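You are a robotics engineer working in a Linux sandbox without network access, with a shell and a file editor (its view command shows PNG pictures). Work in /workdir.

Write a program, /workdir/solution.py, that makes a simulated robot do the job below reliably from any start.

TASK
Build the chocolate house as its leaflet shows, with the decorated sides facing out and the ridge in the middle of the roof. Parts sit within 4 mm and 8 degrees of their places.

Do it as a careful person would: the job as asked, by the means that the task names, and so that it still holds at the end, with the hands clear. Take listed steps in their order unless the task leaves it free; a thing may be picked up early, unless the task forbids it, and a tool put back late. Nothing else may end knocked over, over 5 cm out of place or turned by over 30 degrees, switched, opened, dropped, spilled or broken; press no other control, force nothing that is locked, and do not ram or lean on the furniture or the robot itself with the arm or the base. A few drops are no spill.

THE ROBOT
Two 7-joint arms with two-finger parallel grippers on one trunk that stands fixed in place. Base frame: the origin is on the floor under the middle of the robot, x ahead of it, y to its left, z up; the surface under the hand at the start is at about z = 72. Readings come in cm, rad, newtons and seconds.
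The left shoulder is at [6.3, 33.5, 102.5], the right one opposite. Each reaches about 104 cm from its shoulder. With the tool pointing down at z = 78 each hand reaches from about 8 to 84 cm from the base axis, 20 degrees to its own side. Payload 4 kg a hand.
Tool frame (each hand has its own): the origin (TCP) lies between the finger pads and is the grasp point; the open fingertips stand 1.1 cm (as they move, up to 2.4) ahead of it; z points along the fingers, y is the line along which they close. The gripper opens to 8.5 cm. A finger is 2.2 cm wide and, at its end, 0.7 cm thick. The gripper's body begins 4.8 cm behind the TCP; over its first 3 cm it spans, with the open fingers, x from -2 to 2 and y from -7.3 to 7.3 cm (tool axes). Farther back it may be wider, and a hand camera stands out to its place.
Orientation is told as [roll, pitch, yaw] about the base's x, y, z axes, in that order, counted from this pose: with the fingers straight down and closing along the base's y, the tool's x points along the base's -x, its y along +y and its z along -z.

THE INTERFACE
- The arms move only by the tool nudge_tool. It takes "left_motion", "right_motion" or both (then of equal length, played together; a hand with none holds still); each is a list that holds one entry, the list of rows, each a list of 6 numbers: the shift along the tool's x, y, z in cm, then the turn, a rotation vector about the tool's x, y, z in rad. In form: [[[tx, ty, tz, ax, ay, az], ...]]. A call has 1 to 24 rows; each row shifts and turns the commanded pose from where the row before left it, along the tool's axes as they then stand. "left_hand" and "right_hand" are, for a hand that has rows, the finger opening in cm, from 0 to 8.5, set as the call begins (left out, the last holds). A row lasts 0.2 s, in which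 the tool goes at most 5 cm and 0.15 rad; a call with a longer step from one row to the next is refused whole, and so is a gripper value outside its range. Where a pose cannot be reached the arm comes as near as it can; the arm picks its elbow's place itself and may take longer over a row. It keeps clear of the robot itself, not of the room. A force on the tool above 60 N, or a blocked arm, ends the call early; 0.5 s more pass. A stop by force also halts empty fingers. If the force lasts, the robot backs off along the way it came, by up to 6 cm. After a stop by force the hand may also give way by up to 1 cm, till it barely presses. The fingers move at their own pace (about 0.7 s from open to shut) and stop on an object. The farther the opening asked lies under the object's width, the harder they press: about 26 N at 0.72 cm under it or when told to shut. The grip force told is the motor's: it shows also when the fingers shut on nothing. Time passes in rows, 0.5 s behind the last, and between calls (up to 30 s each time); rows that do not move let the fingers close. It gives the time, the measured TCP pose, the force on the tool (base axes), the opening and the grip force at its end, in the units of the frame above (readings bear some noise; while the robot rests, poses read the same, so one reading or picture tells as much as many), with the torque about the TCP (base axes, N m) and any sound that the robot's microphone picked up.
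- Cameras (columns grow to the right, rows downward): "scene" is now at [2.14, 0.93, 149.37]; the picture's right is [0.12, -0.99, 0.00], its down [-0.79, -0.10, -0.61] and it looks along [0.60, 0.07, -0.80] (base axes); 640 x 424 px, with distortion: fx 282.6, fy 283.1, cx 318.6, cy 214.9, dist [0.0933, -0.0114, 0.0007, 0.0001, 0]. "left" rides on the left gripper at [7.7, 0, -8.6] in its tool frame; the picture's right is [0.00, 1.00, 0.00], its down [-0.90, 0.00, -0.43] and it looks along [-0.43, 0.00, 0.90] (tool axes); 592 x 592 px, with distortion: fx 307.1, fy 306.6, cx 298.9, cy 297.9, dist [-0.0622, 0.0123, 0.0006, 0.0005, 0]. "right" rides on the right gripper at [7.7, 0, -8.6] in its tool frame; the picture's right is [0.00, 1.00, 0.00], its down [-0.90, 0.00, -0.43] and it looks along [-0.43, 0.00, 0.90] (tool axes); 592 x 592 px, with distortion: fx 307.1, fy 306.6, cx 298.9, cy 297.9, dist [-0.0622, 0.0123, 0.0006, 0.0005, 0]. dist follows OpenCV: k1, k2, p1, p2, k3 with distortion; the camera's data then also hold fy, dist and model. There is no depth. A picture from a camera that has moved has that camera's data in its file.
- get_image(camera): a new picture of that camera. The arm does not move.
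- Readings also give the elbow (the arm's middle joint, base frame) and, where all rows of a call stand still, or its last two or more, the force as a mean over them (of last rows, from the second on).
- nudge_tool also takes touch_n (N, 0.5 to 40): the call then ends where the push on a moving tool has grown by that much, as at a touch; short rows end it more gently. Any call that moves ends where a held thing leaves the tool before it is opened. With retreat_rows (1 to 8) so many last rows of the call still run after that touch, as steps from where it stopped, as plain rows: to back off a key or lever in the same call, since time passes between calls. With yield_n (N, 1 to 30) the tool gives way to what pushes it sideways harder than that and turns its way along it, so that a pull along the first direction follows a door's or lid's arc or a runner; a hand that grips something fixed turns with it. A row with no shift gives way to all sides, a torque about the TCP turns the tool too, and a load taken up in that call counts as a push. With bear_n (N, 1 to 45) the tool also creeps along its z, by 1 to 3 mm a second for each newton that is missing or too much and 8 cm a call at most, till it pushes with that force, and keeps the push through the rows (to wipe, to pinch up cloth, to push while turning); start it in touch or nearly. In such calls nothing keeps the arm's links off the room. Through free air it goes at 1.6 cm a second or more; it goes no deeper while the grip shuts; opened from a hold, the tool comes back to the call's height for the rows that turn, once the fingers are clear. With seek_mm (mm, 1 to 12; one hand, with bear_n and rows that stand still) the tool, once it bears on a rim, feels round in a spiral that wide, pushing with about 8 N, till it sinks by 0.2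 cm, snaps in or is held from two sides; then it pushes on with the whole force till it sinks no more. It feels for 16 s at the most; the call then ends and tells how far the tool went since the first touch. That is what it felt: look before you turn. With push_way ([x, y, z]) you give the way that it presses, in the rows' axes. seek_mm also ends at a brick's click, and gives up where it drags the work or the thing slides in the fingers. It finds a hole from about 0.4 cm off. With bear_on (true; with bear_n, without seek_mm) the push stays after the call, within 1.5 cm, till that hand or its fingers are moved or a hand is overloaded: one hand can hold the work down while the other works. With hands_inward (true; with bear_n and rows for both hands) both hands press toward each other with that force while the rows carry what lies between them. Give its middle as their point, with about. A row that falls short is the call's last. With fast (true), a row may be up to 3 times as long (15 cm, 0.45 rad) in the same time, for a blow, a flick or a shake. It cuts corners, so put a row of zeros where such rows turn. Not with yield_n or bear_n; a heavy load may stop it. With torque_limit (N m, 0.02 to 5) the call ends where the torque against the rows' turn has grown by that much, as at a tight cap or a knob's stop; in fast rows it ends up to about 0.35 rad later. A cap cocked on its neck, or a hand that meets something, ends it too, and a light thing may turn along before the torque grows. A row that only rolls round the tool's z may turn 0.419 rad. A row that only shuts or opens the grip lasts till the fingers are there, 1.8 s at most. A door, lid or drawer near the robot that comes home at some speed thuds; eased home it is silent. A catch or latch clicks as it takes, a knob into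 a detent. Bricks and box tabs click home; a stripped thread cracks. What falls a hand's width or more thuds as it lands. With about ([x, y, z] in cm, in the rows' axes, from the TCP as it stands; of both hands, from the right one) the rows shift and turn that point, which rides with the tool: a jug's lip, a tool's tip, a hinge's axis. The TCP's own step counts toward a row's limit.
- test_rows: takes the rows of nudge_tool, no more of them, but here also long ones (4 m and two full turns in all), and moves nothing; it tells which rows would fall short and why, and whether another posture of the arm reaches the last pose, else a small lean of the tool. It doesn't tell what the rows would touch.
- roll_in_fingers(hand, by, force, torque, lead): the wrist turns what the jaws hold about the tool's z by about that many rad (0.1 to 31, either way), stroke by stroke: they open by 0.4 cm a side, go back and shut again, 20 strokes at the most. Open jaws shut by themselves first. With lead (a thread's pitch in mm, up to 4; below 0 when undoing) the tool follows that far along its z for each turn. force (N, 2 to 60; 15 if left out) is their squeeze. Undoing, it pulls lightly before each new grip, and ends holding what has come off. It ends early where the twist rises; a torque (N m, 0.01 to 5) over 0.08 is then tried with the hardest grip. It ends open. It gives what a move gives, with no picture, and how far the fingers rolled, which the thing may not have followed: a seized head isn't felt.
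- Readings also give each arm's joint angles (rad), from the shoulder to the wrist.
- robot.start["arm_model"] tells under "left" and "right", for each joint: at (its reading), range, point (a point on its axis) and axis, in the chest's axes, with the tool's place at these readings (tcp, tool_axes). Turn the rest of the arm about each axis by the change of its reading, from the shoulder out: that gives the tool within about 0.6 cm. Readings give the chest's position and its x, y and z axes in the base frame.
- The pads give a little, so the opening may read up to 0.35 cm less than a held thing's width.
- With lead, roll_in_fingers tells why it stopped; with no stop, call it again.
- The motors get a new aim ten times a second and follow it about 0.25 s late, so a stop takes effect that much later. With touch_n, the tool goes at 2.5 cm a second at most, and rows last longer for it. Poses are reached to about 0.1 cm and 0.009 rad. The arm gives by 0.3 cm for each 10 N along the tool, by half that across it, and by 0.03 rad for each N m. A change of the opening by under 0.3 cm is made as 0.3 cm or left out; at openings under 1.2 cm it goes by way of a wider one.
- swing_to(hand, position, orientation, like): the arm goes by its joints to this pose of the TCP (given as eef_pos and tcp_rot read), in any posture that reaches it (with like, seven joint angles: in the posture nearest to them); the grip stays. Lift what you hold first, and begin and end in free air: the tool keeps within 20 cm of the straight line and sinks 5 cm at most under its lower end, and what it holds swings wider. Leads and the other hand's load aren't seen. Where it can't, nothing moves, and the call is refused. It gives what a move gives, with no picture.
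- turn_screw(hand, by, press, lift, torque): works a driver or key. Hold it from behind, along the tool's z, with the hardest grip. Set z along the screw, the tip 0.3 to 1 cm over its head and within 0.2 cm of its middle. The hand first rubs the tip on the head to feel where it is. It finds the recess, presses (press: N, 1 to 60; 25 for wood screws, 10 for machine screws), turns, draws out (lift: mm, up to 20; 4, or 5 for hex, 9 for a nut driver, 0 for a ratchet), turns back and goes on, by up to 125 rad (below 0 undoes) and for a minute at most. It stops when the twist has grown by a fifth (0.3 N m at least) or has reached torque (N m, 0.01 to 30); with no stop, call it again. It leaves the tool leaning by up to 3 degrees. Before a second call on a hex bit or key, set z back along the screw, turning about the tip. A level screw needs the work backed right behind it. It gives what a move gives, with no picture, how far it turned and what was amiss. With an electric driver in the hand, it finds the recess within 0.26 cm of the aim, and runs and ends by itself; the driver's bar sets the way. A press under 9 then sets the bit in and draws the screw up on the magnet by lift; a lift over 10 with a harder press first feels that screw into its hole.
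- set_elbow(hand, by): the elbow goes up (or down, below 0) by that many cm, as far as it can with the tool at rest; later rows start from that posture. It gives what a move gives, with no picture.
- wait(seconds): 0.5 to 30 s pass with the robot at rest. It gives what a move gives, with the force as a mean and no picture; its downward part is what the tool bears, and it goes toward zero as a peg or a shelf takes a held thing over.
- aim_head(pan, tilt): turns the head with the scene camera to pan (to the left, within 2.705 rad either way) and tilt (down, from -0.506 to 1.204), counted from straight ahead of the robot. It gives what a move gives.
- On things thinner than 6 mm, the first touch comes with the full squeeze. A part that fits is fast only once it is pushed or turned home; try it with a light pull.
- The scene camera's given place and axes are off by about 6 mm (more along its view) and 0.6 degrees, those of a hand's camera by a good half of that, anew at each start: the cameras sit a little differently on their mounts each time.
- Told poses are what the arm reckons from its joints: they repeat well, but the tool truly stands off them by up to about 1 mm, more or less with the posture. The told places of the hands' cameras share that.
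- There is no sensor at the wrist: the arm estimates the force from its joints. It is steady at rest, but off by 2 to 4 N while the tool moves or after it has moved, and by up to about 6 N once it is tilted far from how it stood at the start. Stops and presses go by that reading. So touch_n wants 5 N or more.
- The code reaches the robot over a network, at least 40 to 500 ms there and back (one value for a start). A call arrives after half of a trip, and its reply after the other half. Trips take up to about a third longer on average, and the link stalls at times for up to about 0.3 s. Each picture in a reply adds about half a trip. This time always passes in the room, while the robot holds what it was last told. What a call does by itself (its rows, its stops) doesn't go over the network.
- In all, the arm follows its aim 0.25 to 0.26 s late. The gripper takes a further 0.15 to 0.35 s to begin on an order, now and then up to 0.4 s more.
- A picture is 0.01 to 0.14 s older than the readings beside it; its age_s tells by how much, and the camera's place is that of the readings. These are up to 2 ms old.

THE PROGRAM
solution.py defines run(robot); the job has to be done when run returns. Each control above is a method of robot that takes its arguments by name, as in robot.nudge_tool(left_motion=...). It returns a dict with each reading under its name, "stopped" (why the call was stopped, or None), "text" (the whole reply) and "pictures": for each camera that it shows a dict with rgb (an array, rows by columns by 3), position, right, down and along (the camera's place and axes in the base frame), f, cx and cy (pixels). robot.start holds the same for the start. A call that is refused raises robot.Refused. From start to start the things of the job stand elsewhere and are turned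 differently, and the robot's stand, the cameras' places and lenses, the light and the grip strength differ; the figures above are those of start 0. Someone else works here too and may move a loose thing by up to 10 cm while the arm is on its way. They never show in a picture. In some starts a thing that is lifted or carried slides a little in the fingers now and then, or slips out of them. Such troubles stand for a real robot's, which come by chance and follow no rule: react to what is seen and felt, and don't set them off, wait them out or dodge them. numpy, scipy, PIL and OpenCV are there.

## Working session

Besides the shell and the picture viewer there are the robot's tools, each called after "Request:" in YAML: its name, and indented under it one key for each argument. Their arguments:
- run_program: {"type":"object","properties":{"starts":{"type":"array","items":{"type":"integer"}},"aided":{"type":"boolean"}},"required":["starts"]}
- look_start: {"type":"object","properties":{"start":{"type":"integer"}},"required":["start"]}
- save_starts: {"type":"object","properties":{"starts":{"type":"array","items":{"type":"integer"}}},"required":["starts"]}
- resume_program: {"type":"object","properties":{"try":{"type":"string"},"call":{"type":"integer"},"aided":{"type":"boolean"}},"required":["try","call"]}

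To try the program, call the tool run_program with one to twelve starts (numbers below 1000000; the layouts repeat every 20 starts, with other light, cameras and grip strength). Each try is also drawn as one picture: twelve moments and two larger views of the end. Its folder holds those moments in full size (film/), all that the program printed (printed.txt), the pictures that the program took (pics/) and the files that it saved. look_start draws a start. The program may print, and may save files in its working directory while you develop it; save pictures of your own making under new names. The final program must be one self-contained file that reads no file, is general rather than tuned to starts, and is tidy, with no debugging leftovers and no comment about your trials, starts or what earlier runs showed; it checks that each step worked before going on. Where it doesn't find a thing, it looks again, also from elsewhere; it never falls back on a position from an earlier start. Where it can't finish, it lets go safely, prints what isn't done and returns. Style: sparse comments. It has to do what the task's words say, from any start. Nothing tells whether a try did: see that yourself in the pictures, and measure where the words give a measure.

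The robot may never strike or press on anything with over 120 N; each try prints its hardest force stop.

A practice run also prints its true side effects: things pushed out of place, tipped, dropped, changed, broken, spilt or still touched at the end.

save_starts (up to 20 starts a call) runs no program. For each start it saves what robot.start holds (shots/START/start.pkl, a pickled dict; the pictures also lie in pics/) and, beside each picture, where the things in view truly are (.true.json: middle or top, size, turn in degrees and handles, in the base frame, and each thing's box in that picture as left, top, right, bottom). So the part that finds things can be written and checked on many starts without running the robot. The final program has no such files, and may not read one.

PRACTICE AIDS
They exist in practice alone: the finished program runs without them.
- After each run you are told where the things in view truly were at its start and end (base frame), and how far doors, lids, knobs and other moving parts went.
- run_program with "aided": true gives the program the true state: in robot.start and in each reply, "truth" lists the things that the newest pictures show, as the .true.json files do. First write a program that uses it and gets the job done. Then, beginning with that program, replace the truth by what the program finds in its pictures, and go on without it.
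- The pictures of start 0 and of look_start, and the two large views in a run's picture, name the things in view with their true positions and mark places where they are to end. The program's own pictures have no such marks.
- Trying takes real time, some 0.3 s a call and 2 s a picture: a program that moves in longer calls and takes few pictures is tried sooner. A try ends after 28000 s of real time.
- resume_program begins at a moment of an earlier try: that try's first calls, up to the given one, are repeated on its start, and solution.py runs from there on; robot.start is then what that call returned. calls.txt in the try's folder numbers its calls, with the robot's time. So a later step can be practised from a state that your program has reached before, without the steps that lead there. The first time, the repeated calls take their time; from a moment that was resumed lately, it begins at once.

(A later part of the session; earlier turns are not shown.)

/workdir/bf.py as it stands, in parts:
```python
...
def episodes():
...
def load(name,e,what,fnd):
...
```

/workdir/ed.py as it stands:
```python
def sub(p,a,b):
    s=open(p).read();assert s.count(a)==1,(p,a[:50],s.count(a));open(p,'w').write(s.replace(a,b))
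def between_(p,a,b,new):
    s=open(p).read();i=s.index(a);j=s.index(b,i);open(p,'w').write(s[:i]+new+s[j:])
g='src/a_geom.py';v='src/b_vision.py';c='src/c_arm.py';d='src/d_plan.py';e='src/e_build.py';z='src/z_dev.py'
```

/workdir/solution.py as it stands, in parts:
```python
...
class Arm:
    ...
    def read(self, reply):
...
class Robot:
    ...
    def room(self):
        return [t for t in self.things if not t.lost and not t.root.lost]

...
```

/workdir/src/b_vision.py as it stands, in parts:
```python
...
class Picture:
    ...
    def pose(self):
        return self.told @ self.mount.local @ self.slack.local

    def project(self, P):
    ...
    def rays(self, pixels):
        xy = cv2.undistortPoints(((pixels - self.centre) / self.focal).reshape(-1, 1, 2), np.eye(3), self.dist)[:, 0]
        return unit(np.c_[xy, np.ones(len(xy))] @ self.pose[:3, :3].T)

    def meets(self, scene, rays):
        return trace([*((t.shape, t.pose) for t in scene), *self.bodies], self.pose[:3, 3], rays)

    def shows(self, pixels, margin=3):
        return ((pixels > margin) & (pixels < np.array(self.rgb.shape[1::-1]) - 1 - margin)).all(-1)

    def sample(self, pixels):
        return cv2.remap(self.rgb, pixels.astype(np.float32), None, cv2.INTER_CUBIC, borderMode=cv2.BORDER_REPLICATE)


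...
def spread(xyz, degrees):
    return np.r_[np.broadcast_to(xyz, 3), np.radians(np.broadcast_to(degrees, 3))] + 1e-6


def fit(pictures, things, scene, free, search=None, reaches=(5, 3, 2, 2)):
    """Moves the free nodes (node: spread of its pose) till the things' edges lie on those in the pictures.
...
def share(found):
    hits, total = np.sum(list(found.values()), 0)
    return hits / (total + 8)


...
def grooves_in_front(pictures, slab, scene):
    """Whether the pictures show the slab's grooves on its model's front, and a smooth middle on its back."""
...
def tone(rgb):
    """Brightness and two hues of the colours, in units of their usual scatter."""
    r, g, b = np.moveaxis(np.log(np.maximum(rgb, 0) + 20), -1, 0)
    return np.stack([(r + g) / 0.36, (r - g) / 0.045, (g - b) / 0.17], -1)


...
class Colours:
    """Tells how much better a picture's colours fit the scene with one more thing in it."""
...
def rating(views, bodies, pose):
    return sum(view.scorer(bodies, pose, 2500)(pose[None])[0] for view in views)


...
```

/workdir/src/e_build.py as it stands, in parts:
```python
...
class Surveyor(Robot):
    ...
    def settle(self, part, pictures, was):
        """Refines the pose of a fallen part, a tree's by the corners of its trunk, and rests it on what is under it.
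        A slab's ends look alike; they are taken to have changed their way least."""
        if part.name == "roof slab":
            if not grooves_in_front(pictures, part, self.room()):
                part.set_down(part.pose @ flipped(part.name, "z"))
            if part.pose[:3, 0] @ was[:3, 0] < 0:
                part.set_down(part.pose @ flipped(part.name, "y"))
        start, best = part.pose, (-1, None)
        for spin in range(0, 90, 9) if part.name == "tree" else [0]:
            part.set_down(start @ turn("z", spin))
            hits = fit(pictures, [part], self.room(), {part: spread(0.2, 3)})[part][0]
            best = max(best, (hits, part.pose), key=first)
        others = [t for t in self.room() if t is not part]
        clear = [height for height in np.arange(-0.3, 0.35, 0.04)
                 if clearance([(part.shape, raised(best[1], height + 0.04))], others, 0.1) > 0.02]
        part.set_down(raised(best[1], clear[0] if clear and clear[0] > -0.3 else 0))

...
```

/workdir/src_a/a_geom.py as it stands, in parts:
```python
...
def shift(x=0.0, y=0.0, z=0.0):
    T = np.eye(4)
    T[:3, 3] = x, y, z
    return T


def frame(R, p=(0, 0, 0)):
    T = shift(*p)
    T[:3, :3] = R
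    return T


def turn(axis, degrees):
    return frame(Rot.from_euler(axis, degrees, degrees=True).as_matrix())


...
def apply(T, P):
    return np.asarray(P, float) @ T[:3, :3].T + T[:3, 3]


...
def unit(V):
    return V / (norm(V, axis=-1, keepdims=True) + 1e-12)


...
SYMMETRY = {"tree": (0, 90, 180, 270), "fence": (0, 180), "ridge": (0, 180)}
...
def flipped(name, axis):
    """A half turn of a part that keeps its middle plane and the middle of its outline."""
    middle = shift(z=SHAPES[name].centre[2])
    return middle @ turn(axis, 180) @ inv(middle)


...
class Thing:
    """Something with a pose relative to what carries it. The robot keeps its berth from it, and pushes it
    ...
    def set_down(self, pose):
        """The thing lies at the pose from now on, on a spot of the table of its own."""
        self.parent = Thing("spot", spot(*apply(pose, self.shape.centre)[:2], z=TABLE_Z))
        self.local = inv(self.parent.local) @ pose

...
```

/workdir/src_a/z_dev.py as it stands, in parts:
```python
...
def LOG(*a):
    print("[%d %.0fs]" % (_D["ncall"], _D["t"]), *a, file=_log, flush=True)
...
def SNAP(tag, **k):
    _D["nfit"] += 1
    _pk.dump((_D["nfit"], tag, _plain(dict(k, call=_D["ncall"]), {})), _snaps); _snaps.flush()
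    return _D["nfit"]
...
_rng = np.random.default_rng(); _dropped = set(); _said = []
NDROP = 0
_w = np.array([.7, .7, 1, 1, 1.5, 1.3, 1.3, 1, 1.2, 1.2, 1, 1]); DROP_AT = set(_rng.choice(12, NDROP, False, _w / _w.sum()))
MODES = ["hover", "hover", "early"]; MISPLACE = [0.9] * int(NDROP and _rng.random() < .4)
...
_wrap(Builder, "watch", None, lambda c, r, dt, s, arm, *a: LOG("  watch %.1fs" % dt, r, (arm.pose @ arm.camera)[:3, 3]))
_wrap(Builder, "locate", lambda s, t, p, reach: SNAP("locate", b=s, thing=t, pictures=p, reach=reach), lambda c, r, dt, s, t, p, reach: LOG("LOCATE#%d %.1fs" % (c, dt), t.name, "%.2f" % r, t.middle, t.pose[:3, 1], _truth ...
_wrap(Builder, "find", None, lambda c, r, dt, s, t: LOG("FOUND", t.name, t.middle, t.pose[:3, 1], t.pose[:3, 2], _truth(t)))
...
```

View /workdir/v/a.png

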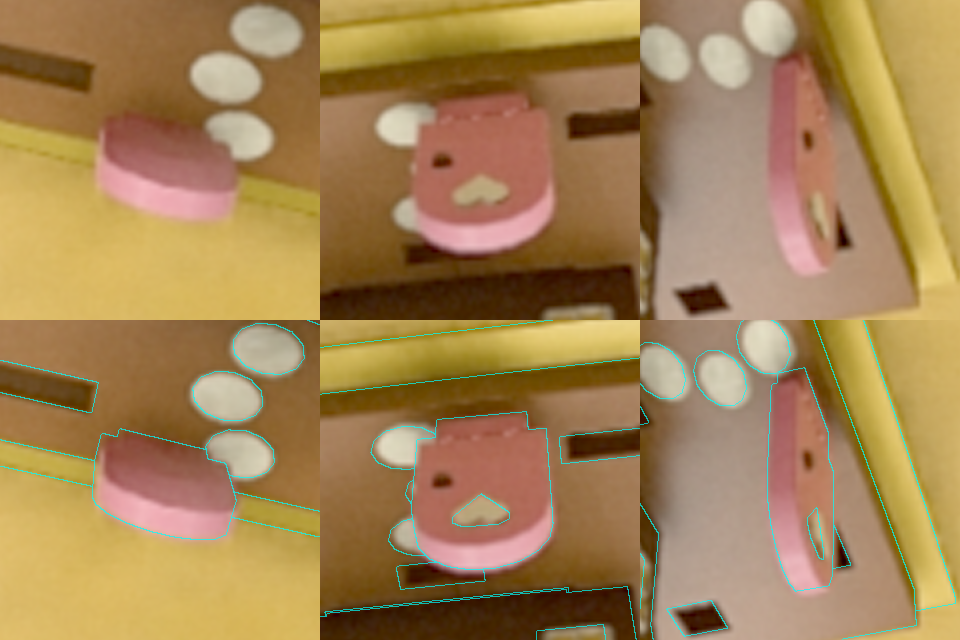

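```bash
cd /workdir && cmp solution.py final_v11.py && echo "solution is v11"; cat > g76.py <<'E'
import sys;A=sys.argv;sys.argv=['',A[1],'0/1'];__name__='x'
exec(open('bf.py').read())
k,m=map(int,A[2].split('/'))
for e in [e for e in episodes() if e[2] in A[3].split(',')][k::m]:
    b,t,P,tr,ax=load(*e);t.lost=True
    R=Rot.from_matrix(np.array([np.cross(ax[0],ax[1]),ax[0],ax[1]]).T).as_matrix();true=frame(R,tr[0])@shift(*-t.shape.centre)
    V=[Colours(p,b.room()) for p in P];row=''
    for T in (true,true@flipped(t.name,'z')):
        t.set_down(T);f=fit(P[1:],[t],b.room()+[t],{t:spread(.4,5)},[t]);r=[float(rating([v],[(t.shape,np.eye(4))],t.pose)) for v in V]
        row+=' | %d/%d %.2f %s -> %.1f'%(*f[t],share(f),np.round(r,1),sum(r)*share(f)**2)
    print(e[0],e[1][0],t.name,row,flush=True)
E
OMP_NUM_THREADS=1 python3 g76.py src 0/1 door; sed -n '/^def heart/,/^def flipped/p' src/a_geom.py; sed -n '/^def grooves_in_front/,/^def tone/p' src/b_vision.py; sed -n '/^def flipped/,/^def propped/p' src/a_geom.py
```

```text
solution is v11
015_start46 414 door  | 260/279 0.91 [10.9 20.4 18.3 10.6] -> 49.4 | 207/219 0.91 [11.1 18.7 17.7 10.2] -> 47.9
015_start46 479 door  | 294/353 0.81 [10.4 26.5 11.6 10.1 20.2] -> 52.3 | 241/274 0.85 [10.3 25.2 10.8  9.6 18.8] -> 54.5
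015_start52 321 door  | 199/204 0.94 [10.9 20.9 21.8 11.9] -> 57.7 | 207/264 0.76 [ 9.  18.1 19.4 10.5] -> 33.0
017_start59 488 door  | 163/186 0.84 [ 5.5  1.5  2.3 15.4] -> 17.4 | 156/192 0.78 [ 6.1  1.4  1.6 14.1] -> 14.1
017_start62 407 door  | 236/267 0.86 [-0.4 11.6 23.1 28.4] -> 46.1 | 184/207 0.86 [-0.4 10.9 20.9 25.9] -> 42.0
018_start71 331 door  | 150/195 0.74 [ 1.7 10.9 14.6  4. ] -> 17.1 | 149/185 0.77 [ 1.9  9.2 13.8  3.9] -> 17.2
def heart(material, tip, size):
    return sheet(material, [(x * size, tip + z * size) for x, z in mirrored([(1, 1.35), (1, 1.65), (0.6, 1.95)]) + [(0, 0)]],
                 (-0.33, -0.29))


def windows(x, half, zs):
    return [box(WINDOW, (s * x - half, s * x + half), (-0.33, -0.29), zs) for s in (-1, 1)]


# A board's origin is the middle of its top. A part's origin is the middle of the line on which it
# stands; its decorated side faces -y.
HOUSE_Y, APEX, EAVE = 2.0, 9.6, 4.95
SHAPES = {
    "base": Shape(
        [box(BASE, (-10.3, 10.3), (-8.3, 8.3), (-1.3, 0)), box(GOLD, (-11.3, 11.3), (-9.3, 9.3), (-1.6, -1.3)),
         slot(0, 6.7, 6.1), slot(0, -2.7, 6.1), slot(0, -3.85, 2.1)]
        + [s for k in (-1, 1) for s in (slot(k * 4.2, 2, 0.7, 5.5), slot(k * 8.2, -2.6, 1.3, 1.3),
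                                        slot(k * 5.2, -6.9, 4.1))]
        + [lathe(CREAM, [(0.8, 0), (0.8, 0.06)], 12, x, y, 0.67) for x, y in ((0.3, -5), (-0.3, -6.2), (0.3, -7.4))]),
    "wall holder": Shape([box(WOOD, (-6.5, 6.5), (-13, 13), (-1.6, 0)), slot(0, 10.5, 6.1), slot(0, 3.5, 6.1),
                          slot(0, -3.5, 5.5), slot(0, -10.5, 5.5)]),
    "roof holder": Shape([box(WOOD, (-7.5, 7.5), (-14, 14), (-1.6, 0)), slot(0, 11, 12.1), slot(0, 4.5, 12.1),
                          slot(4.8, -1.4, 2.1), slot(-3.2, -1.4, 4.1), slot(-3.2, -6.6, 4.1),
                          slot(5.2, -8.5, 1.3, 1.3), slot(-2.5, -12.2, 1.3, 1.3)]),
    "wall": Shape([sheet(DARK, mirrored([(4.3, SHOULDER), (4.3, 4.9)])), tab(DARK, 5.4)] + windows(2.1, 1.2, (1.42, 3.56))),
    "gable": Shape(
        [sheet(DARK, mirrored([(4.5, SHOULDER), (4.5, 5.1)]) + [(0, APEX)]), tab(DARK, 6.0), heart(PINK, 5.35, 1.08)]
        + [sheet(DARK, [(k * x, z) for x, z in outline]) for k in (-1, 1) for outline in (
            [(4.5, 3.0), (5.35, 4.25), (4.5, 5.1)], [(5.35, 4.25), (5.85, 4.75), (5.45, 5.15), (EAVE, APEX - EAVE)])]
        + windows(3.0, 0.8, (1.57, 3.73))),
    "door": Shape([sheet(PINK, mirrored([(1.4, SHOULDER)] + [(1.4 * np.cos(a), 2.87 + 1.4 * np.sin(a))
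                                                             for a in np.radians([0, 20, 40, 60, 80])])),
                   tab(PINK, 2.0), heart(CREAM, 2.55, 0.56)], 0.3),
    "roof slab": Shape([(MILK, [(k * x, y, z) for k in (-1, 1) for x, y, z in (
        (5.85, -0.3, -0.63), (5.85, -0.3, 5.95), (6, -0.15, -TAB), (6, -0.15, 6.1),
        (6, 0.15, -TAB), (6, 0.3, -0.65), (6, 0.3, 6.1))])]
                       + [(MILK, [(k * x, y, z) for x, y in ((3.87, 0.3), (4.35, 0.3), (4.0, 0.8), (3.87, 0.8))
                                  for z in (0.9, 4.4)]) for k in (-1, 1)]),
    "ridge": Shape([(CREAM, [(k * x, end * y, z) for end in (-1, 1) for x, y, z in (
        (0, 6, 1.55), (0, 6, 1.81), (0, 5.85, 2.02), (1.94, 5.85, 0.08), (1.9, 5.9, 0), (1.81, 6, 0), (1.55, 6, 0))])
                    for k in (-1, 1)]
                   + [sheet(DARK, [(0, 1.9), (k, 1.0), (k, 4.1), (0, 4.1)], (-1, 1)) for k in (-1, 1)]
                   + [box(CREAM, (-1.12, 1.12), (-1.12, 1.12), (4.1, 4.4))]),
    "tree": Shape([(DARK, [(x * r, y * r, z) for x, y in product((-1, 1), repeat=2)
                           for r, z in ((0.45, -TAB), (0.6, -0.6), (0.6, 0.8))]),
                   lathe(GREEN, [(1.8, 0.7), (1.8, 1.55), (1.25, 2.6)], 20),
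                   lathe(GREEN, [(1.45, 2.6), (1.45, 3.4), (0.8, 4.55)]),
                   lathe(GREEN, [(1.05, 4.55), (1.05, 5.12), (0.1, 6.5)])], 0.3),
    "fence": Shape([sheet(CREAM, mirrored([(3.1, SHOULDER), (3.1, 0.84)])), tab(CREAM, 4.0),
                    box(CREAM, (-2.6, 2.6), (-0.2, 0.2), (1.55, 1.9))]
                   + [sheet(CREAM, [(x + u, z) for u, z in mirrored([(0.45, 0.84), (0.45, 2.5)]) + [(0, 3.0)]])
                      for x in (-2.6, -1.3, 0, 1.3, 2.6)]),
    "leaflet": Shape([(PAPER, [(x, y, z) for x in (-21, 21) for y, z in ((-9.65, 0), (5.4, 26.5), (9.65, 0))])], 1.0),
}
STOCK = {
    "wall holder": [("wall", 0, -10.5), ("wall", 0, -3.5), ("gable", 0, 3.5), ("gable", 0, 10.5)],
    "roof holder": [("roof slab", 0, 4.5), ("roof slab", 0, 11), ("door", 4.8, -1.4), ("fence", -3.2, -1.4),
                    ("fence", -3.2, -6.6), ("tree", 5.2, -8.5), ("tree", -2.5, -12.2)],
}
TAB_LENGTH = {"wall": 5.4, "gable": 6.0, "roof slab": 12.0, "door": 2.0, "fence": 4.0}
SYMMETRY = {"tree": (0, 90, 180, 270), "fence": (0, 180), "ridge": (0, 180)}

# The steps of the leaflet, with the places of the parts on the base.
ON_ROOF = shift(0, -EAVE, APEX - EAVE) @ turn("x", -45) @ shift(0, -0.3, TAB)
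STEPS = [
    ("wall", [spot(4.2, HOUSE_Y, 90), spot(-4.2, HOUSE_Y, -90)]),
    ("gable", [spot(0, 6.7, 180), spot(0, -2.7)]),
    ("door", [spot(0, -3.85)]),
    ("roof slab", [spot(0, HOUSE_Y, yaw) @ ON_ROOF for yaw in (90, -90)]),
    ("ridge", [spot(0, HOUSE_Y, 0, APEX + 0.6 * np.sqrt(2) - 1.5)]),
    ("tree", [spot(8.2, -2.6), spot(-8.2, -2.6)]),
    ("fence", [spot(5.2, -6.9), spot(-5.2, -6.9)]),
]
PLACES = [(name, T) for name, poses in STEPS for T in poses]


def flipped(name, axis):
def grooves_in_front(pictures, slab, scene):
    """Whether the pictures show the slab's grooves on its model's front, and a smooth middle on its back."""
    x, z = np.meshgrid(np.add.outer((-2, 0, 2), np.linspace(-0.7, 0.7, 15)), np.linspace(0, 5.3, 18))
    vote = 0
    for picture in pictures:
        eye = picture.pose[:3, 3]
        facing = unit(apply(inv(slab.pose), eye) - slab.shape.centre)[1]
        P = apply(slab.pose, np.stack([x, np.full_like(x, 0.3 * np.sign(facing)), z], -1))
        pixels = picture.project(P)
        seen = (picture.meets(scene, picture.rays(pixels))[0].reshape(x.shape) == scene.index(slab)) & picture.shows(pixels)
        light = np.log(picture.sample(pixels).clip(0).mean(2) + 15).reshape(18, 3, 15)
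        dips = light - np.linspace(light[..., 0], light[..., -1], 15, axis=-1)
        for k, rows in enumerate(seen.reshape(18, 3, 15).all(2).T):
            if rows.sum() > 3:
                vote -= facing * rows.mean() * np.clip(np.log(np.ptp(np.median(dips[rows, k], 0)) / 0.09 + 1e-6), -1, 1)
    return vote >= 0


def tone(rgb):
def flipped(name, axis):
    """A half turn of a part that keeps its middle plane and the middle of its outline."""
    middle = shift(z=SHAPES[name].centre[2])
    return middle @ turn(axis, 180) @ inv(middle)


def propped(degrees):
```

```bash
cd /workdir && sed -n '/^def trace/,/^def gap/p' src/a_geom.py; sed -n '/^class Shape/,/^def box/p' src/a_geom.py | head -40; export OMP_NUM_THREADS=1; (python3 g76.py src 0/2 wall,gable > o1.txt & python3 g76.py src 1/2 wall,gable > o2.txt; wait); cat o1.txt o2.txt | sed 's/\[[^]]*\]//g'
```

```text
def trace(bodies, origin, rays):
    """What each ray meets among the (shape, pose) bodies: index, depth, material and normal."""
    depth = np.where(rays[:, 2] < -0.02, (TABLE_Z - origin[2]) / np.minimum(rays[:, 2], -0.02), 1e4)
    material = np.where(depth < 1e4, TABLE, UNKNOWN)
    index, normal = np.full(len(rays), -1), np.tile(Z, (len(rays), 1))
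    for k, (shape, T) in enumerate(bodies):
        to = apply(T, shape.centre) - origin
        near = np.nonzero(to @ to - np.maximum(rays @ to, 0) ** 2 < shape.radius ** 2)[0]
        for i in np.array_split(near, len(near) // 4000 + 1) if len(near) else []:
            t, m, n = shape.cast(apply(inv(T), origin), rays[i] @ T[:3, :3])
            hit = t < depth[i]
            i = i[hit]
            depth[i], material[i], index[i], normal[i] = t[hit], m[hit], k, n[hit] @ T[:3, :3].T
    return index, depth, material, normal


def gap(a, poses, b, B, limit):
class Shape:
    """A union of convex solids, each given as (material, corner points)."""

    def __init__(self, solids, spacing=0.4):
        planes, points, tangents = [], [], []
        for _, V in solids:
            V = np.asarray(V, float)
            hull = ConvexHull(V)
            faces = hull.equations[np.unique(hull.equations.round(4) + 0.0, axis=0, return_index=True)[1]]
            planes.append(faces)
            V = V[hull.vertices]
            on = abs(V @ faces[:, :3].T + faces[:, 3]) < 1e-4
            for i, j in zip(*np.nonzero(np.triu(on.astype(int) @ on.T >= 2, 1))):
                length = norm(V[j] - V[i])
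                if length > 0.25:
                    n = max(1, round(length / spacing))
                    points.append(V[i] + ((np.arange(n) + 0.5) / n)[:, None] * (V[j] - V[i]))
                    tangents.append(np.tile((V[j] - V[i]) / length, (n, 1)))
        self.hulls = [(faces, np.min(V, 0), np.max(V, 0)) for faces, (_, V) in zip(planes, solids)]
        self.materials = np.array([m for m, _ in solids])
        self.planes = np.vstack(planes)
        self.owner = np.repeat(np.arange(len(planes)), [len(p) for p in planes])
        self.starts = np.searchsorted(self.owner, np.arange(len(planes)))
        self.points, self.tangents = np.vstack(points), np.vstack(tangents)
        self.corners = np.vstack([V for _, V in solids])
        self.skin = np.vstack([self.corners, self.points[::2]])
        self.low, self.high = self.corners.min(0), self.corners.max(0)
        self.centre = (self.low + self.high) / 2
        self.radius = norm(self.corners - self.centre, axis=1).max()

    def cast(self, origin, rays):
        """Depth, material and normal where each ray first meets the shape."""
        along = rays @ self.planes[:, :3].T
        along[along == 0] = 1e-12
        t = -(self.planes[:, :3] @ origin + self.planes[:, 3]) / along
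        entering = np.where(along < 0, t, -np.inf)
        enter = np.maximum.reduceat(entering, self.starts, axis=1)
        leave = np.minimum.reduceat(np.where(along > 0, t, np.inf), self.starts, axis=1)
        enter[(enter > leave) | (enter < 0.5)] = np.inf
        solid = enter.argmin(1)
015_start46 288 gable  | 262/325 0.79  -> 192.5 | 265/643 0.41  -> 36.0
015_start48 157 wall  | 426/512 0.82  -> 79.2 | 217/248 0.85  -> 39.9
015_start50 205 gable  | 304/348 0.85  -> 140.4 | 391/666 0.58  -> 38.5
015_start51 286 gable  | 308/342 0.88  -> 243.4 | 341/660 0.51  -> 55.5
015_start55 92 wall  | 399/424 0.92  -> 76.3 | 201/209 0.93  -> 33.6
017_start56 290 gable  | 341/378 0.88  -> 19.0 | 266/369 0.71  -> 5.5
017_start59 216 gable  | 272/326 0.81  -> 204.7 | 324/645 0.50  -> 53.2
017_start60 235 gable  | 684/850 0.80  -> -16.3 | 514/733 0.69  -> -37.8
018_start69 154 wall  | 379/406 0.92  -> 87.8 | 241/318 0.74  -> 34.4
022_start302 87 wall  | 297/411 0.71  -> 13.0 | 217/343 0.62  -> 0.1
030_start69 108 wall  | 422/505 0.82  -> 78.0 | 201/241 0.81  -> 43.0
030_start69 337 wall  | 441/504 0.86  -> 122.5 | 250/257 0.94  -> 82.9
015_start47 274 gable  | 278/324 0.84  -> 177.2 | 480/642 0.74  -> 179.4
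015_start49 283 gable  | 249/311 0.78  -> 51.7 | 203/285 0.69  -> 31.5
015_start50 476 gable  | 522/637 0.81  -> 194.3 | 290/322 0.88  -> 169.9
015_start54 88 wall  | 460/519 0.87  -> 115.6 | 249/255 0.95  -> 79.6
015_start55 196 wall  | 243/262 0.90  -> 158.7 | 255/526 0.48  -> 22.9
017_start57 91 wall  | 379/422 0.88  -> 32.5 | 238/342 0.68  -> -0.1
017_start60 183 gable  | 437/563 0.77  -> 16.3 | 285/330 0.84  -> -6.6
017_start63 90 wall  | 350/422 0.81  -> 57.1 | 207/342 0.59  -> 12.5
018_start72 118 wall  | 293/295 0.97  -> 85.5 | 218/296 0.72  -> 25.9
022_start312 224 gable  | 395/539 0.72  -> 43.2 | 261/432 0.59  -> 14.2
030_start69 277 wall  | 389/406 0.94  -> 34.7 | 239/319 0.73  -> 1.8
030_start72 155 wall  | 234/251 0.90  -> 177.4 | 268/515 0.51  -> 30.2
```

```bash
cd /workdir && cat > g77.py <<'E'
import sys;A=sys.argv;sys.argv=['',A[1],'0/1'];__name__='x'
exec(open('bf.py').read())
def contrasts(pictures, part, scene):
    shape,out=part.shape,[]
    x,z=np.meshgrid(*np.linspace(shape.low,shape.high,40).T[::2])
    for picture in pictures:
        facing=unit(apply(inv(part.pose),picture.pose[:3,3])-shape.centre)[1]
        ghost=Thing(part.name,part.pose@turn('z',180*(facing>0)))
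        pixels=picture.project(apply(ghost.pose,np.stack([x,np.full_like(x,-.3),z],-1))).reshape(1,-1,2)
        index,_,material,normal=picture.meets([ghost]+[t for t in scene if t is not part],picture.rays(pixels))
        face=(index==0)&(normal@ghost.pose[:3,1]<-.9)&picture.shows(pixels[0]);tones=tone(picture.sample(pixels)[0])
        plain=material==shape.materials[0];n=(face&~plain).sum()
        if n>5 and (face&plain).sum()>5:
            d=np.median(tones[face&~plain],0)-np.median(tones[face&plain],0)
            out.append('%s%.2f n%d %.1f'%('F' if facing<0 else 'b',abs(facing),n,norm(d)))
    return out
k,m=map(int,A[2].split('/'))
for e in [e for e in episodes() if e[2] in A[3].split(',')][k::m]:
    b,t,P,tr,ax=load(*e);t.lost=True
    R=Rot.from_matrix(np.array([np.cross(ax[0],ax[1]),ax[0],ax[1]]).T).as_matrix();true=frame(R,tr[0])@shift(*-t.shape.centre)
    if e[0]=='015_start47':true=true@turn('z',180)
    t.set_down(true);fit(P[1:],[t],b.room()+[t],{t:spread(.4,5)},[t])
    print(e[0][:3],e[0][9:],t.name,' | '.join(contrasts(P,t,b.room())),flush=True)
E
export OMP_NUM_THREADS=1; (python3 g77.py src 0/2 door,wall,gable > o1.txt 2>&1 & python3 g77.py src 1/2 door,wall,gable > o2.txt 2>&1; wait); cat o1.txt o2.txt | sort -k3,3
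```

```text
015 46 door F0.88 n84 4.3 | F0.88 n86 9.1 | F0.81 n83 7.8 | F0.74 n82 8.3
015 46 door F0.88 n84 4.6 | F0.96 n85 9.3 | F0.72 n85 7.9 | F0.72 n82 7.6 | F0.89 n85 8.5
015 52 door b0.80 n84 0.9 | b0.88 n86 0.5 | b0.89 n84 0.1 | b0.68 n83 0.1
017 59 door F0.51 n78 5.4 | b0.19 n86 1.7 | b0.27 n80 2.9 | F0.50 n78 11.4
017 62 door F0.66 n82 8.4 | F0.89 n86 8.5 | F0.96 n84 8.7
018 71 door F0.42 n79 5.2 | b0.26 n82 1.7 | F0.53 n78 10.8 | F0.21 n82 6.3
015 46 gable b0.67 n130 0.1 | b0.98 n130 0.4 | b0.79 n130 0.3 | b0.55 n129 0.0
015 47 gable F0.86 n130 7.9 | F0.98 n142 8.3 | F0.83 n130 6.5 | F0.54 n135 5.8
015 49 gable F0.48 n132 5.6 | b0.15 n123 0.1 | b0.11 n119 0.6 | F0.59 n133 5.4
015 50 gable F0.80 n130 5.7 | F0.96 n146 6.8 | F0.73 n130 6.4 | F0.89 n130 6.7
015 50 gable b0.84 n130 0.1 | b0.96 n146 0.1 | b0.71 n130 0.2 | b0.77 n130 0.3
015 51 gable b0.88 n130 0.2 | b0.88 n146 0.8 | b0.96 n130 0.0 | b0.70 n144 0.1
017 56 gable F0.48 n129 4.2 | F0.04 n131 1.1 | F0.45 n130 4.0 | b0.39 n131 0.1
017 59 gable b0.78 n146 0.2 | b0.99 n130 0.9 | b0.76 n145 0.3 | b0.70 n144 0.9
017 60 gable F0.61 n144 7.4 | F0.36 n125 6.2 | F0.17 n131 2.6 | F0.76 n146 7.0 | b0.03 n136 0.8
017 60 gable F0.62 n144 7.4 | F0.40 n133 6.5 | F0.50 n120 6.2 | b0.44 n112 0.4 | b0.23 n116 0.6 | F0.41 n134 6.2
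022 312 gable F0.66 n130 8.0 | F0.42 n130 6.6 | F0.40 n123 5.1 | b0.35 n131 0.1
015 48 wall F0.79 n308 6.2 | F0.95 n308 12.2 | F0.89 n308 6.1 | F0.69 n308 6.1
015 54 wall F0.66 n308 7.6 | F0.92 n308 5.6 | F0.55 n308 9.9 | F0.76 n308 9.5
015 55 wall F0.61 n330 8.7 | F0.52 n330 9.0 | F0.16 n308 6.3 | F0.30 n330 5.4
015 55 wall b0.72 n308 0.6 | b0.97 n308 0.3 | b0.78 n308 0.1 | b0.54 n308 0.1
017 57 wall F0.51 n330 6.4 | F0.24 n315 3.6 | F0.45 n330 4.8 | b0.48 n330 0.3
017 63 wall F0.52 n330 6.2 | F0.36 n330 4.9 | F0.24 n315 3.3 | b0.48 n330 0.1
018 69 wall F0.05 n330 1.8 | b0.28 n330 0.2 | F0.53 n330 9.2 | F0.29 n330 7.3
018 72 wall b0.23 n330 0.7 | b0.10 n330 0.2 | b0.56 n330 0.2 | F0.72 n330 10.0
022 302 wall F0.56 n330 7.3 | F0.42 n330 6.9 | b0.35 n330 0.2 | F0.21 n330 3.5
030 69 wall F0.21 n308 4.6 | b0.52 n330 0.4 | F0.31 n330 5.6 | F0.36 n330 6.1
030 69 wall F0.87 n308 7.3 | F0.96 n308 9.2 | F0.86 n308 9.1 | F0.70 n330 9.9
030 69 wall F0.89 n308 8.2 | F0.96 n308 10.1 | F0.69 n308 10.0 | F0.69 n308 7.8
030 72 wall b0.69 n308 0.2 | b0.99 n308 0.5 | b0.77 n308 0.3 | b0.57 n308 0.1
```

```bash
cd /workdir && cat > e1.py <<'E'
from ed import *
sub(v,'''def tone(rgb):''','''def decor_in_front(pictures, part, scene):
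    """Whether the pictures show the part's windows or heart on its model's front, and a plain face on its back."""
    shape, vote = part.shape, 0
    x, z = np.meshgrid(*np.linspace(shape.low, shape.high, 40).T[::2])
    for picture in pictures:
        facing = unit(apply(inv(part.pose), picture.pose[:3, 3]) - shape.centre)[1]
        ghost = Thing(part.name, part.pose @ turn("z", 180 * (facing > 0)))
        pixels = picture.project(apply(ghost.pose, np.stack([x, np.full_like(x, -0.3), z], -1))).reshape(-1, 2)
        index, _, material, normal = picture.meets([ghost] + [t for t in scene if t is not part], picture.rays(pixels))
        face, plain = (index == 0) & (normal @ ghost.pose[:3, 1] < -0.9) & picture.shows(pixels), material == shape.materials[0]
        decor, ground = (tone(picture.sample(pixels[None])[0, face & chosen]) for chosen in (~plain, plain))
        if min(len(decor), len(ground)) > 5:
            contrast = norm(np.median(decor, 0) - np.median(ground, 0))
            vote -= facing * len(decor) * np.clip(np.log(contrast / 2.5 + 1e-6), -1, 1)
    return vote >= 0


def tone(rgb):''')
sub(e,'''        if part.name == "roof slab":
            if not grooves_in_front(pictures, part, self.room()):
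                part.set_down(part.pose @ flipped(part.name, "z"))
            if part.pose[:3, 0] @ was[:3, 0] < 0:
                part.set_down(part.pose @ flipped(part.name, "y"))
''','''        faces_right = grooves_in_front if part.name == "roof slab" else decor_in_front
        if part.name not in SYMMETRY and not faces_right(pictures, part, self.room()):
            part.set_down(part.pose @ flipped(part.name, "z"))
        if part.name == "roof slab" and part.pose[:3, 0] @ was[:3, 0] < 0:
            part.set_down(part.pose @ flipped(part.name, "y"))
''')
sub(z,'lambda s, t, p, reach: SNAP("locate"','lambda s, t, p, reach, *a: SNAP("locate"')
sub(z,'lambda c, r, dt, s, t, p, reach: LOG("LOCATE','lambda c, r, dt, s, t, p, reach, *a: LOG("LOCATE')
E
python3 e1.py; cat > g78.py <<'E'
import sys;A=sys.argv;sys.argv=['',A[1],'0/1'];__name__='x'
exec(open('bf.py').read())
k,m=map(int,A[2].split('/'))
for e in [e for e in episodes() if e[2] not in SYMMETRY][k::m]:
    b,t,P,tr,ax=load(*e);t.lost=False
    R=Rot.from_matrix(np.array([np.cross(ax[0],ax[1]),ax[0],ax[1]]).T).as_matrix();true=frame(R,tr[0])@shift(*-t.shape.centre)
    if e[0]=='015_start47':true=true@turn('z',180)
    r=[]
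    for a in (0,180):
        t.set_down(true@turn('z',a));fit(P[-3:],[t],b.room(),{t:spread(.4,5)},[t]);b.settle(t,P[-3:],true);r.append(t.pose[:3,1]@true[:3,1]>.97)
    print(t.name[:4],'ok' if all(r) else (e[0],e[1][0],r),end='; ',flush=True)
E
export OMP_NUM_THREADS=1; (python3 g78.py src 0/2 > o1.txt 2>&1 & python3 g78.py src 1/2 > o2.txt 2>&1; wait); cat o1.txt o2.txt
```

```text
gabl ok; door ok; wall ok; gabl ok; gabl ok; roof ok; roof ok; wall ok; wall ok; gabl ok; roof ok; gabl ok; roof ok; wall ok; door ok; wall ok; gabl ok; roof ok; roof ok; roof ok; roof ok; wall ok; roof ok; roof ok; wall ok; roof ok; roof ok; door ok; gabl ok; gabl ok; gabl ok; door ok; wall ok; wall ok; gabl ok; roof ok; door ok; gabl ok; roof ok; door ok; wall ok; wall ok; roof ok; roof ok; roof ok; roof ok; roof ok; wall ok; wall ok; roof ok; roof ok; roof ok; roof ok; 
```

```bash
cd /workdir && ./mk.sh && timeout 500 ./fk.sh 3 8; sed -i 's/^NDROP = 0/NDROP = 3/; s/^_w = np.array(\[.7, .7, 1, 1, 1.5, 1.3, 1.3, 1, 1.2, 1.2, 1, 1\])/_w = np.array([.7, .7, 1, 1, 3, .7, .7, .7, .7, .7, 2, 2])/; s/^MODES = \["hover", "hover", "early"\]; MISPLACE = .*/MODES = ["travel", "early", "early"]; MISPLACE = []/' src/z_dev.py; sed -n '39,41p' src/z_dev.py; grep -n "^TILT\|^MOVE\|^SLIDE\|^[A-Z]* = [0-9]" src/z_dev.py; ./mk.sh
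```

```text
2291 solution.py
8 .88 .78 .39 .60 .88 .90 .64 .77 .26 .29 .43 .78  F0 DEV built 12 calls 366 pics 146 sim 0s real 48s cpu 48s
3 .88 .78 .61 .50 .88 .90 .56 .77 .50 .29 .69 .78  F0 unreach left [ 34.13  17.05 107.61] [[-0.38 -0.14 -0.84  1.86 -0.03  1.17 -3.05]]
unreach left [ 34.01  17.07 107.99] [[-0.69 -0.24 -1.02  1.86 -0.16  1.19 -3.05]]
DEV built 12 calls 383 pics 146 sim 0s real 49s cpu 49s
NDROP = 3
_w = np.array([.7, .7, 1, 1, 3, .7, .7, .7, .7, .7, 2, 2]); DROP_AT = set(_rng.choice(12, NDROP, False, _w / _w.sum()))
MODES = ["travel", "early", "early"]; MISPLACE = []
39:NDROP = 3
116:TILT = 0
151:MOVE = 0
2291 solution.py
```

Request:
run_program:
  starts: [1968,2003,2031,2054,2077,2085]
  aided: true

```text
start 1968: the program ran to its end; ended at 1240 s after 521 calls; force stops 0; side effects: none; picture: runs/050_start1968/film.png
truly, at the start (base frame, cm): chocolate house base middle [58.3, -4.3, 72.8], turned -90.0 degrees; chocolate gable middle [68.3, -30.6, 78.0], turned -99.0 degrees; chocolate gable middle [61.4, -29.5, 78.0], turned -99.0 degrees; chocolate wall middle [54.5, -28.5, 75.6], turned -99.0 degrees; chocolate wall middle [47.6, -27.5, 75.6], turned -99.0 degrees; chocolate door middle [52.7, 20.4, 75.3], turned -84.0 degrees; chocolate tree middle [45.7, 19.3, 76.4], turned -84.0 degrees; chocolate tree middle [41.2, 26.6, 76.4], turned -84.0 degrees; chocolate fence middle [51.9, 28.4, 74.7], turned -84.0 degrees; chocolate fence middle [46.7, 27.9, 74.7], turned -84.0 degrees; chocolate roof slab middle [64.8, 26.5, 76.2], turned -84.0 degrees; chocolate roof slab middle [58.3, 25.9, 76.2], turned -84.0 degrees; chocolate ridge middle [40.9, 8.3, 74.2], turned -168.0 degrees; roof holder middle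 [53.6, 25.4, 72.8], turned -84.0 degrees; chocolate house leaflet middle [84.9, 25.4, 85.3], turned -93.0 degrees; wide stock bag middle [52.0, 56.0, 76.0], turned 86.0 degrees
truly, at the end (base frame, cm): chocolate house base middle [58.3, -4.3, 72.8], turned -89.0 degrees; chocolate gable middle [55.6, -4.4, 78.0], turned -89.0 degrees; chocolate door middle [54.5, -4.3, 75.3], turned -90.0 degrees; chocolate tree middle [55.8, -12.5, 76.4], turned -178.0 degrees; chocolate tree middle [55.6, 3.9, 76.4], turned 1.0 degrees; chocolate fence middle [51.3, 0.8, 74.7], turned -89.0 degrees; chocolate fence middle [51.4, -9.6, 74.7], turned 90.0 degrees; chocolate roof slab middle [60.4, -6.9, 80.7], turned 1.0 degrees; chocolate roof slab middle [60.3, -1.8, 80.7], turned -179.0 degrees; chocolate ridge middle [60.4, -4.3, 84.9], turned -89.0 degrees; wide stock bag middle [52.0, 56.0, 76.0], turned 86.0 degrees; roof holder middle [53.6, 25.4, 72.8], turned -84.0 degrees; green tea sachet middle [50.5, 71.9, 72.3], turned 111.0 degrees; wall holder middle [57.9, -29.0, 72.8], turned -98.0 degrees; tub lid middle [47.0, 80.5, 77.4], turned 127.0 degrees
[74] slid wall [0.51 0.06 2.9 ] [ 0.  -0.2  0. ]
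[97] slid wall [ 1.03 -0.04  0.19] [ 0.4 -1.   0.1]
[105] slid wall [ 0.3   0.11 -1.  ] [ -2.7 -26.2   0.1]
[105] put: the wall has slid in the fingers
[131] leans wall 0.33; [227] DROP early door; [382] DROP travel tree; [436] DROP early fence; DEV built 12 calls 521 pics 192 sim 1240s real 1511s cpu 409s

start 2003: the program ran to its end; ended at 1305 s after 545 calls; force stops 0; side effects: none; picture: runs/050_start2003/film.png
truly, at the start (base frame, cm): chocolate house base middle [48.9, -4.9, 72.8], turned -90.0 degrees; chocolate gable middle [62.0, -36.4, 78.0], turned -102.0 degrees; chocolate gable middle [55.1, -35.0, 78.0], turned -102.0 degrees; chocolate wall middle [48.3, -33.5, 75.6], turned -102.0 degrees; chocolate wall middle [41.4, -32.1, 75.6], turned -102.0 degrees; chocolate door middle [41.8, 12.9, 75.3], turned -99.0 degrees; chocolate tree middle [34.7, 13.6, 76.4], turned -99.0 degrees; chocolate tree middle [32.2, 21.8, 76.4], turned -99.0 degrees; chocolate fence middle [43.0, 20.8, 74.7], turned -99.0 degrees; chocolate fence middle [37.8, 21.6, 74.7], turned -99.0 degrees; chocolate roof slab middle [55.0, 15.8, 76.2], turned -99.0 degrees; chocolate roof slab middle [48.6, 16.8, 76.2], turned -99.0 degrees; chocolate ridge middle [32.8, -7.6, 74.2], turned -151.0 degrees; wall holder middle [51.7, -34.2, 72.8], turned -102.0 degrees; roof holder middle [43.9, 17.5, 72.8], turned -99.0 degrees; chocolate house leaflet middle [72.2, 19.1, 85.3], turned -87.0 degrees
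truly, at the end (base frame, cm): chocolate house base middle [48.9, -4.9, 72.8], turned -90.0 degrees; chocolate gable middle [46.2, -4.9, 78.0], turned -89.0 degrees; chocolate gable middle [55.6, -4.8, 78.0], turned 91.0 degrees; chocolate wall middle [50.8, -0.7, 75.6], turned -179.0 degrees; chocolate wall middle [50.9, -9.1, 75.6], turned 0.0 degrees; chocolate door middle [45.0, -4.9, 75.3], turned -90.0 degrees; chocolate tree middle [46.4, -13.2, 76.4], turned -179.0 degrees; chocolate tree middle [46.2, 3.3, 76.4], turned 1.0 degrees; chocolate fence middle [42.0, -10.2, 74.7], turned 90.0 degrees; chocolate fence middle [41.9, 0.2, 74.7], turned 90.0 degrees; chocolate roof slab middle [50.9, -2.3, 80.7], turned -179.0 degrees; chocolate roof slab middle [51.0, -7.5, 80.7], turned 1.0 degrees; chocolate ridge middle [50.9, -4.9, 84.8], turned -89.0 degrees; wide stock bag middle [42.0, 51.0, 76.0], turned 86.0 degrees; wall holder middle [51.7, -34.2, 72.8], turned -102.0 degrees; green tea sachet middle [40.5, 66.9, 72.3], turned 111.0 degrees
[97] DROP early gable; [183] DROP travel door; [367] DROP early tree; [401] slid tree [ 0.01 -0.07  0.09] [-3.  -0.3  0. ]
DEV built 12 calls 545 pics 196 sim 1305s real 1586s cpu 441s

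start 2031: the program ran to its end; ended at 1111 s after 485 calls; force stops 0; side effects: none; picture: runs/050_start2031/film.png
truly, at the start (base frame, cm): chocolate house base middle [46.9, 7.8, 72.8], turned -102.0 degrees; chocolate gable middle [51.8, -18.2, 78.0], turned -87.0 degrees; chocolate gable middle [44.8, -18.6, 78.0], turned -87.0 degrees; chocolate wall middle [37.8, -18.9, 75.6], turned -87.0 degrees; chocolate wall middle [30.8, -19.2, 75.6], turned -87.0 degrees; chocolate door middle [41.8, 28.6, 75.3], turned -85.0 degrees; chocolate tree middle [34.8, 27.6, 76.4], turned -85.0 degrees; chocolate tree middle [30.5, 35.0, 76.4], turned -85.0 degrees; chocolate fence middle [41.2, 36.6, 74.7], turned -85.0 degrees; chocolate fence middle [36.0, 36.1, 74.7], turned -85.0 degrees; chocolate roof slab middle [54.0, 34.4, 76.2], turned -85.0 degrees; chocolate roof slab middle [47.6, 33.9, 76.2], turned -85.0 degrees; chocolate ridge middle [27.0, 13.8, 74.2], turned -172.0 degrees; roof holder middle [42.8, 33.5, 72.8], turned -85.0 degrees; chocolate house leaflet middle [72.7, 31.2, 85.3], turned -81.0 degrees; wall holder middle [41.3, -18.7, 72.8], turned -87.0 degrees
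truly, at the end (base frame, cm): chocolate house base middle [46.9, 7.8, 72.8], turned -102.0 degrees; chocolate gable middle [44.3, 8.3, 78.0], turned -102.0 degrees; chocolate gable middle [53.4, 6.3, 78.0], turned 78.0 degrees; chocolate wall middle [49.7, 11.4, 75.6], turned 168.0 degrees; chocolate door middle [43.1, 8.6, 75.3], turned -102.0 degrees; chocolate tree middle [46.1, 16.3, 76.4], turned -12.0 degrees; chocolate tree middle [42.6, 0.3, 76.4], turned 168.0 degrees; chocolate fence middle [41.3, 14.3, 74.7], turned 78.0 degrees; chocolate fence middle [39.0, 4.2, 74.7], turned 77.0 degrees; chocolate roof slab middle [49.4, 9.8, 80.7], turned 168.0 degrees; chocolate roof slab middle [48.2, 4.8, 80.7], turned -12.0 degrees; chocolate ridge middle [48.9, 7.3, 84.8], turned -102.0 degrees; wide stock bag middle [37.0, 66.0, 76.0], turned 86.0 degrees; roof holder middle [42.9, 33.5, 72.8], turned -85.0 degrees; wall holder middle [41.3, -18.7, 72.8], turned -87.0 degrees
[265] DROP early tree; [298] slid tree [-0.27 -0.06  0.18] [-0.1 -0.1 -0. ]
[366] DROP early fence; [421] DROP early fence; .DEV built 12 calls 485 pics 176 sim 1111s real 1356s cpu 358s

start 2054: the program ran to its end; ended at 1153 s after 459 calls; force stops 0; side effects: none; picture: runs/050_start2054/film.png
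truly, at the start (base frame, cm): chocolate house base middle [58.4, -5.9, 72.8], turned 115.0 degrees; chocolate gable middle [72.8, -29.7, 78.0], turned -73.0 degrees; chocolate gable middle [66.1, -31.8, 78.0], turned -73.0 degrees; chocolate wall middle [59.5, -33.9, 75.6], turned -73.0 degrees; chocolate wall middle [52.8, -36.0, 75.6], turned -73.0 degrees; chocolate door middle [57.5, 14.4, 75.3], turned -86.0 degrees; chocolate tree middle [50.4, 13.5, 76.4], turned -86.0 degrees; chocolate tree middle [46.2, 20.9, 76.4], turned -86.0 degrees; chocolate fence middle [56.9, 22.3, 74.7], turned -86.0 degrees; chocolate fence middle [51.8, 22.0, 74.7], turned -86.0 degrees; chocolate roof slab middle [69.8, 20.0, 76.2], turned -86.0 degrees; chocolate roof slab middle [63.3, 19.6, 76.2], turned -86.0 degrees; chocolate ridge middle [40.5, -2.2, 74.2], turned 4.0 degrees; wall holder middle [62.8, -32.9, 72.8], turned -73.0 degrees; roof holder middle [58.6, 19.2, 72.8], turned -86.0 degrees
truly, at the end (base frame, cm): chocolate house base middle [58.4, -5.9, 72.8], turned 115.0 degrees; chocolate gable middle [60.8, -4.7, 78.0], turned 115.0 degrees; chocolate gable middle [52.3, -8.8, 78.0], turned -64.0 degrees; chocolate wall middle [58.4, -10.6, 75.6], turned 26.0 degrees; chocolate wall middle [54.8, -2.9, 75.6], turned -154.0 degrees; chocolate door middle [61.8, -4.2, 75.3], turned 115.0 degrees; chocolate tree middle [64.3, -12.2, 76.4], turned -65.0 degrees; chocolate tree middle [57.2, 2.7, 76.4], turned 26.0 degrees; chocolate fence middle [66.8, -7.6, 74.7], turned -65.0 degrees; chocolate fence middle [62.3, 1.8, 74.7], turned 115.0 degrees; chocolate roof slab middle [57.6, -9.1, 80.7], turned 25.0 degrees; chocolate roof slab middle [55.4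, -4.5, 80.7], turned -155.0 degrees; chocolate ridge middle [56.5, -6.8, 84.8], turned 115.0 degrees; wide stock bag middle [52.0, 51.0, 76.0], turned 86.0 degrees; green tea sachet middle [50.5, 66.9, 72.3], turned 111.0 degrees; tub lid middle [47.0, 75.5, 77.4], turned 127.0 degrees
[121] DROP early gable; [204] DROP early roof slab; [379] slid fence [-0.06  0.    0.03] [ -0.  -11.4  -0. ]
[399] DROP early fence; DEV built 12 calls 458 pics 167 sim 1153s real 1370s cpu 353s

start 2077: the program ran to its end; ended at 1385 s after 547 calls; force stops 0; side effects: none; picture: runs/050_start2077/film.png
truly, at the start (base frame, cm): chocolate house base middle [50.7, -2.8, 72.8], turned -99.0 degrees; chocolate gable middle [63.1, -29.3, 78.0], turned -98.0 degrees; chocolate gable middle [56.1, -28.3, 78.0], turned -98.0 degrees; chocolate wall middle [49.2, -27.3, 75.6], turned -98.0 degrees; chocolate wall middle [42.3, -26.3, 75.6], turned -98.0 degrees; chocolate door middle [42.5, 20.5, 75.3], turned -109.0 degrees; chocolate tree middle [35.7, 22.4, 76.4], turned -109.0 degrees; chocolate tree middle [34.7, 30.9, 76.4], turned -109.0 degrees; chocolate fence middle [45.1, 28.1, 74.7], turned -109.0 degrees; chocolate fence middle [40.2, 29.8, 74.7], turned -109.0 degrees; chocolate roof slab middle [56.0, 20.9, 76.2], turned -109.0 degrees; chocolate roof slab middle [49.9, 23.0, 76.2], turned -109.0 degrees; chocolate ridge middle [34.1, 0.4, 74.2], turned 3.0 degrees; wall holder middle [52.7, -27.8, 72.8], turned -98.0 degrees; roof holder middle [45.4, 24.6, 72.8], turned -109.0 degrees; chocolate house leaflet middle [76.4, 21.9, 85.3], turned -81.0 degrees
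truly, at the end (base frame, cm): chocolate house base middle [50.7, -2.7, 72.8], turned -99.0 degrees; chocolate gable middle [57.3, -3.8, 78.0], turned 81.0 degrees; chocolate gable middle [48.0, -2.3, 78.0], turned -99.0 degrees; chocolate wall middle [53.3, 1.1, 75.6], turned 171.0 degrees; chocolate wall middle [52.0, -7.2, 75.6], turned -9.0 degrees; chocolate door middle [46.9, -2.1, 75.3], turned -99.0 degrees; chocolate tree middle [35.7, 22.4, 76.4], turned -109.0 degrees; chocolate tree middle [49.9, 10.9, 73.6], turned 54.0 degrees; chocolate fence middle [45.1, 28.1, 74.7], turned -109.0 degrees; chocolate fence middle [40.2, 29.8, 74.7], turned -109.0 degrees; chocolate roof slab middle [53.1, -0.5, 80.7], turned 171.0 degrees; chocolate roof slab middle [52.2, -5.6, 80.7], turned -9.0 degrees; chocolate ridge middle [52.6, -3.0, 84.8], turned 81.0 degrees; wide stock bag middle [42.0, 56.0, 75.9]; roof holder middle [45.4, 24.6, 72.8], turned -109.0 degrees; green tea sachet middle [40.6, 71.9, 72.3], turned 111.0 degrees
[47] DROP travel wall; [76] slid wall [-0.05  0.05  0.39] [ 0.   1.4 -0. ]
[144] DROP travel gable; [176] slid gable [-0.1   0.12  0.06] [-0.1  0.  -3.3]
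[300] slid roof slab [ 0.25 -0.1   0.15] [ 0.1 -1.2 -0.1]
[347] DROP early tree; .REVIEW lost tree; [399] take: the left hand touched something
[510] put: the tree does not go in
[518] advance: there is no grip for the tree
............Not finished: there is no grip for the tree. Not in place: tree, tree, fence, fence.
DEV built 8 calls 547 pics 194 sim 1385s real 1748s cpu 538s

start 2085: the program ran to its end; ended at 1032 s after 441 calls; force stops 0; side effects: none; picture: runs/050_start2085/film.png
truly, at the start (base frame, cm): chocolate house base middle [58.9, 0.9, 72.8], turned -87.0 degrees; chocolate gable middle [66.2, -20.6, 78.0], turned -83.0 degrees; chocolate gable middle [59.2, -21.4, 78.0], turned -83.0 degrees; chocolate wall middle [52.3, -22.3, 75.6], turned -83.0 degrees; chocolate wall middle [45.3, -23.1, 75.6], turned -83.0 degrees; chocolate door middle [56.3, 23.1, 75.3], turned -70.0 degrees; chocolate tree middle [49.8, 20.3, 76.4], turned -70.0 degrees; chocolate tree middle [43.7, 26.3, 76.4], turned -70.0 degrees; chocolate fence middle [53.6, 30.7, 74.7], turned -70.0 degrees; chocolate fence middle [48.7, 28.9, 74.7], turned -70.0 degrees; chocolate roof slab middle [66.6, 32.0, 76.2], turned -70.0 degrees; chocolate roof slab middle [60.5, 29.8, 76.2], turned -70.0 degrees; chocolate ridge middle [43.7, 5.5, 74.2], turned 15.0 degrees; roof holder middle [56.0, 28.1, 72.8], turned -70.0 degrees; wall holder middle [55.8, -21.8, 72.8], turned -83.0 degrees; chocolate house leaflet middle [83.8, 26.0, 85.3], turned -88.0 degrees
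truly, at the end (base frame, cm): chocolate house base middle [58.9, 0.9, 72.8], turned -87.0 degrees; chocolate gable middle [65.6, 1.3, 78.0], turned 94.0 degrees; chocolate gable middle [56.2, 0.7, 78.0], turned -87.0 degrees; chocolate wall middle [60.7, 5.1, 75.6], turned -177.0 degrees; chocolate door middle [55.1, 0.7, 75.3], turned -86.0 degrees; chocolate tree middle [56.8, -7.5, 76.4], turned -87.0 degrees; chocolate tree middle [55.8, 8.9, 76.4], turned 3.0 degrees; chocolate fence middle [51.7, 5.6, 74.7], turned -86.0 degrees; chocolate fence middle [52.3, -4.8, 74.7], turned 93.0 degrees; chocolate roof slab middle [61.2, -1.6, 80.7], turned 4.0 degrees; chocolate roof slab middle [60.9, 3.6, 80.7], turned -176.0 degrees; chocolate ridge middle [60.8, 1.0, 84.8], turned 94.0 degrees; wide stock bag middle [52.0, 61.0, 76.0], turned 86.0 degrees; roof holder middle [56.0, 28.1, 72.8], turned -70.0 degrees
[45] DROP early wall; [101] slid wall [0.13 0.07 0.49] [ 0.   0.1 -0. ]
[152] slid gable [-0.04  0.05  0.71] [ 0.   0.9 -0. ]
[282] slid tree [-0.11 -0.02  0.51] [0.1 0.5 0. ]
[335] DROP travel fence; [384] slid fence [ 0.09 -0.    0.67] [ 0.  -5.1 -0. ]
DEV built 12 calls 441 pics 165 sim 1032s real 1319s cpu 348s
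```

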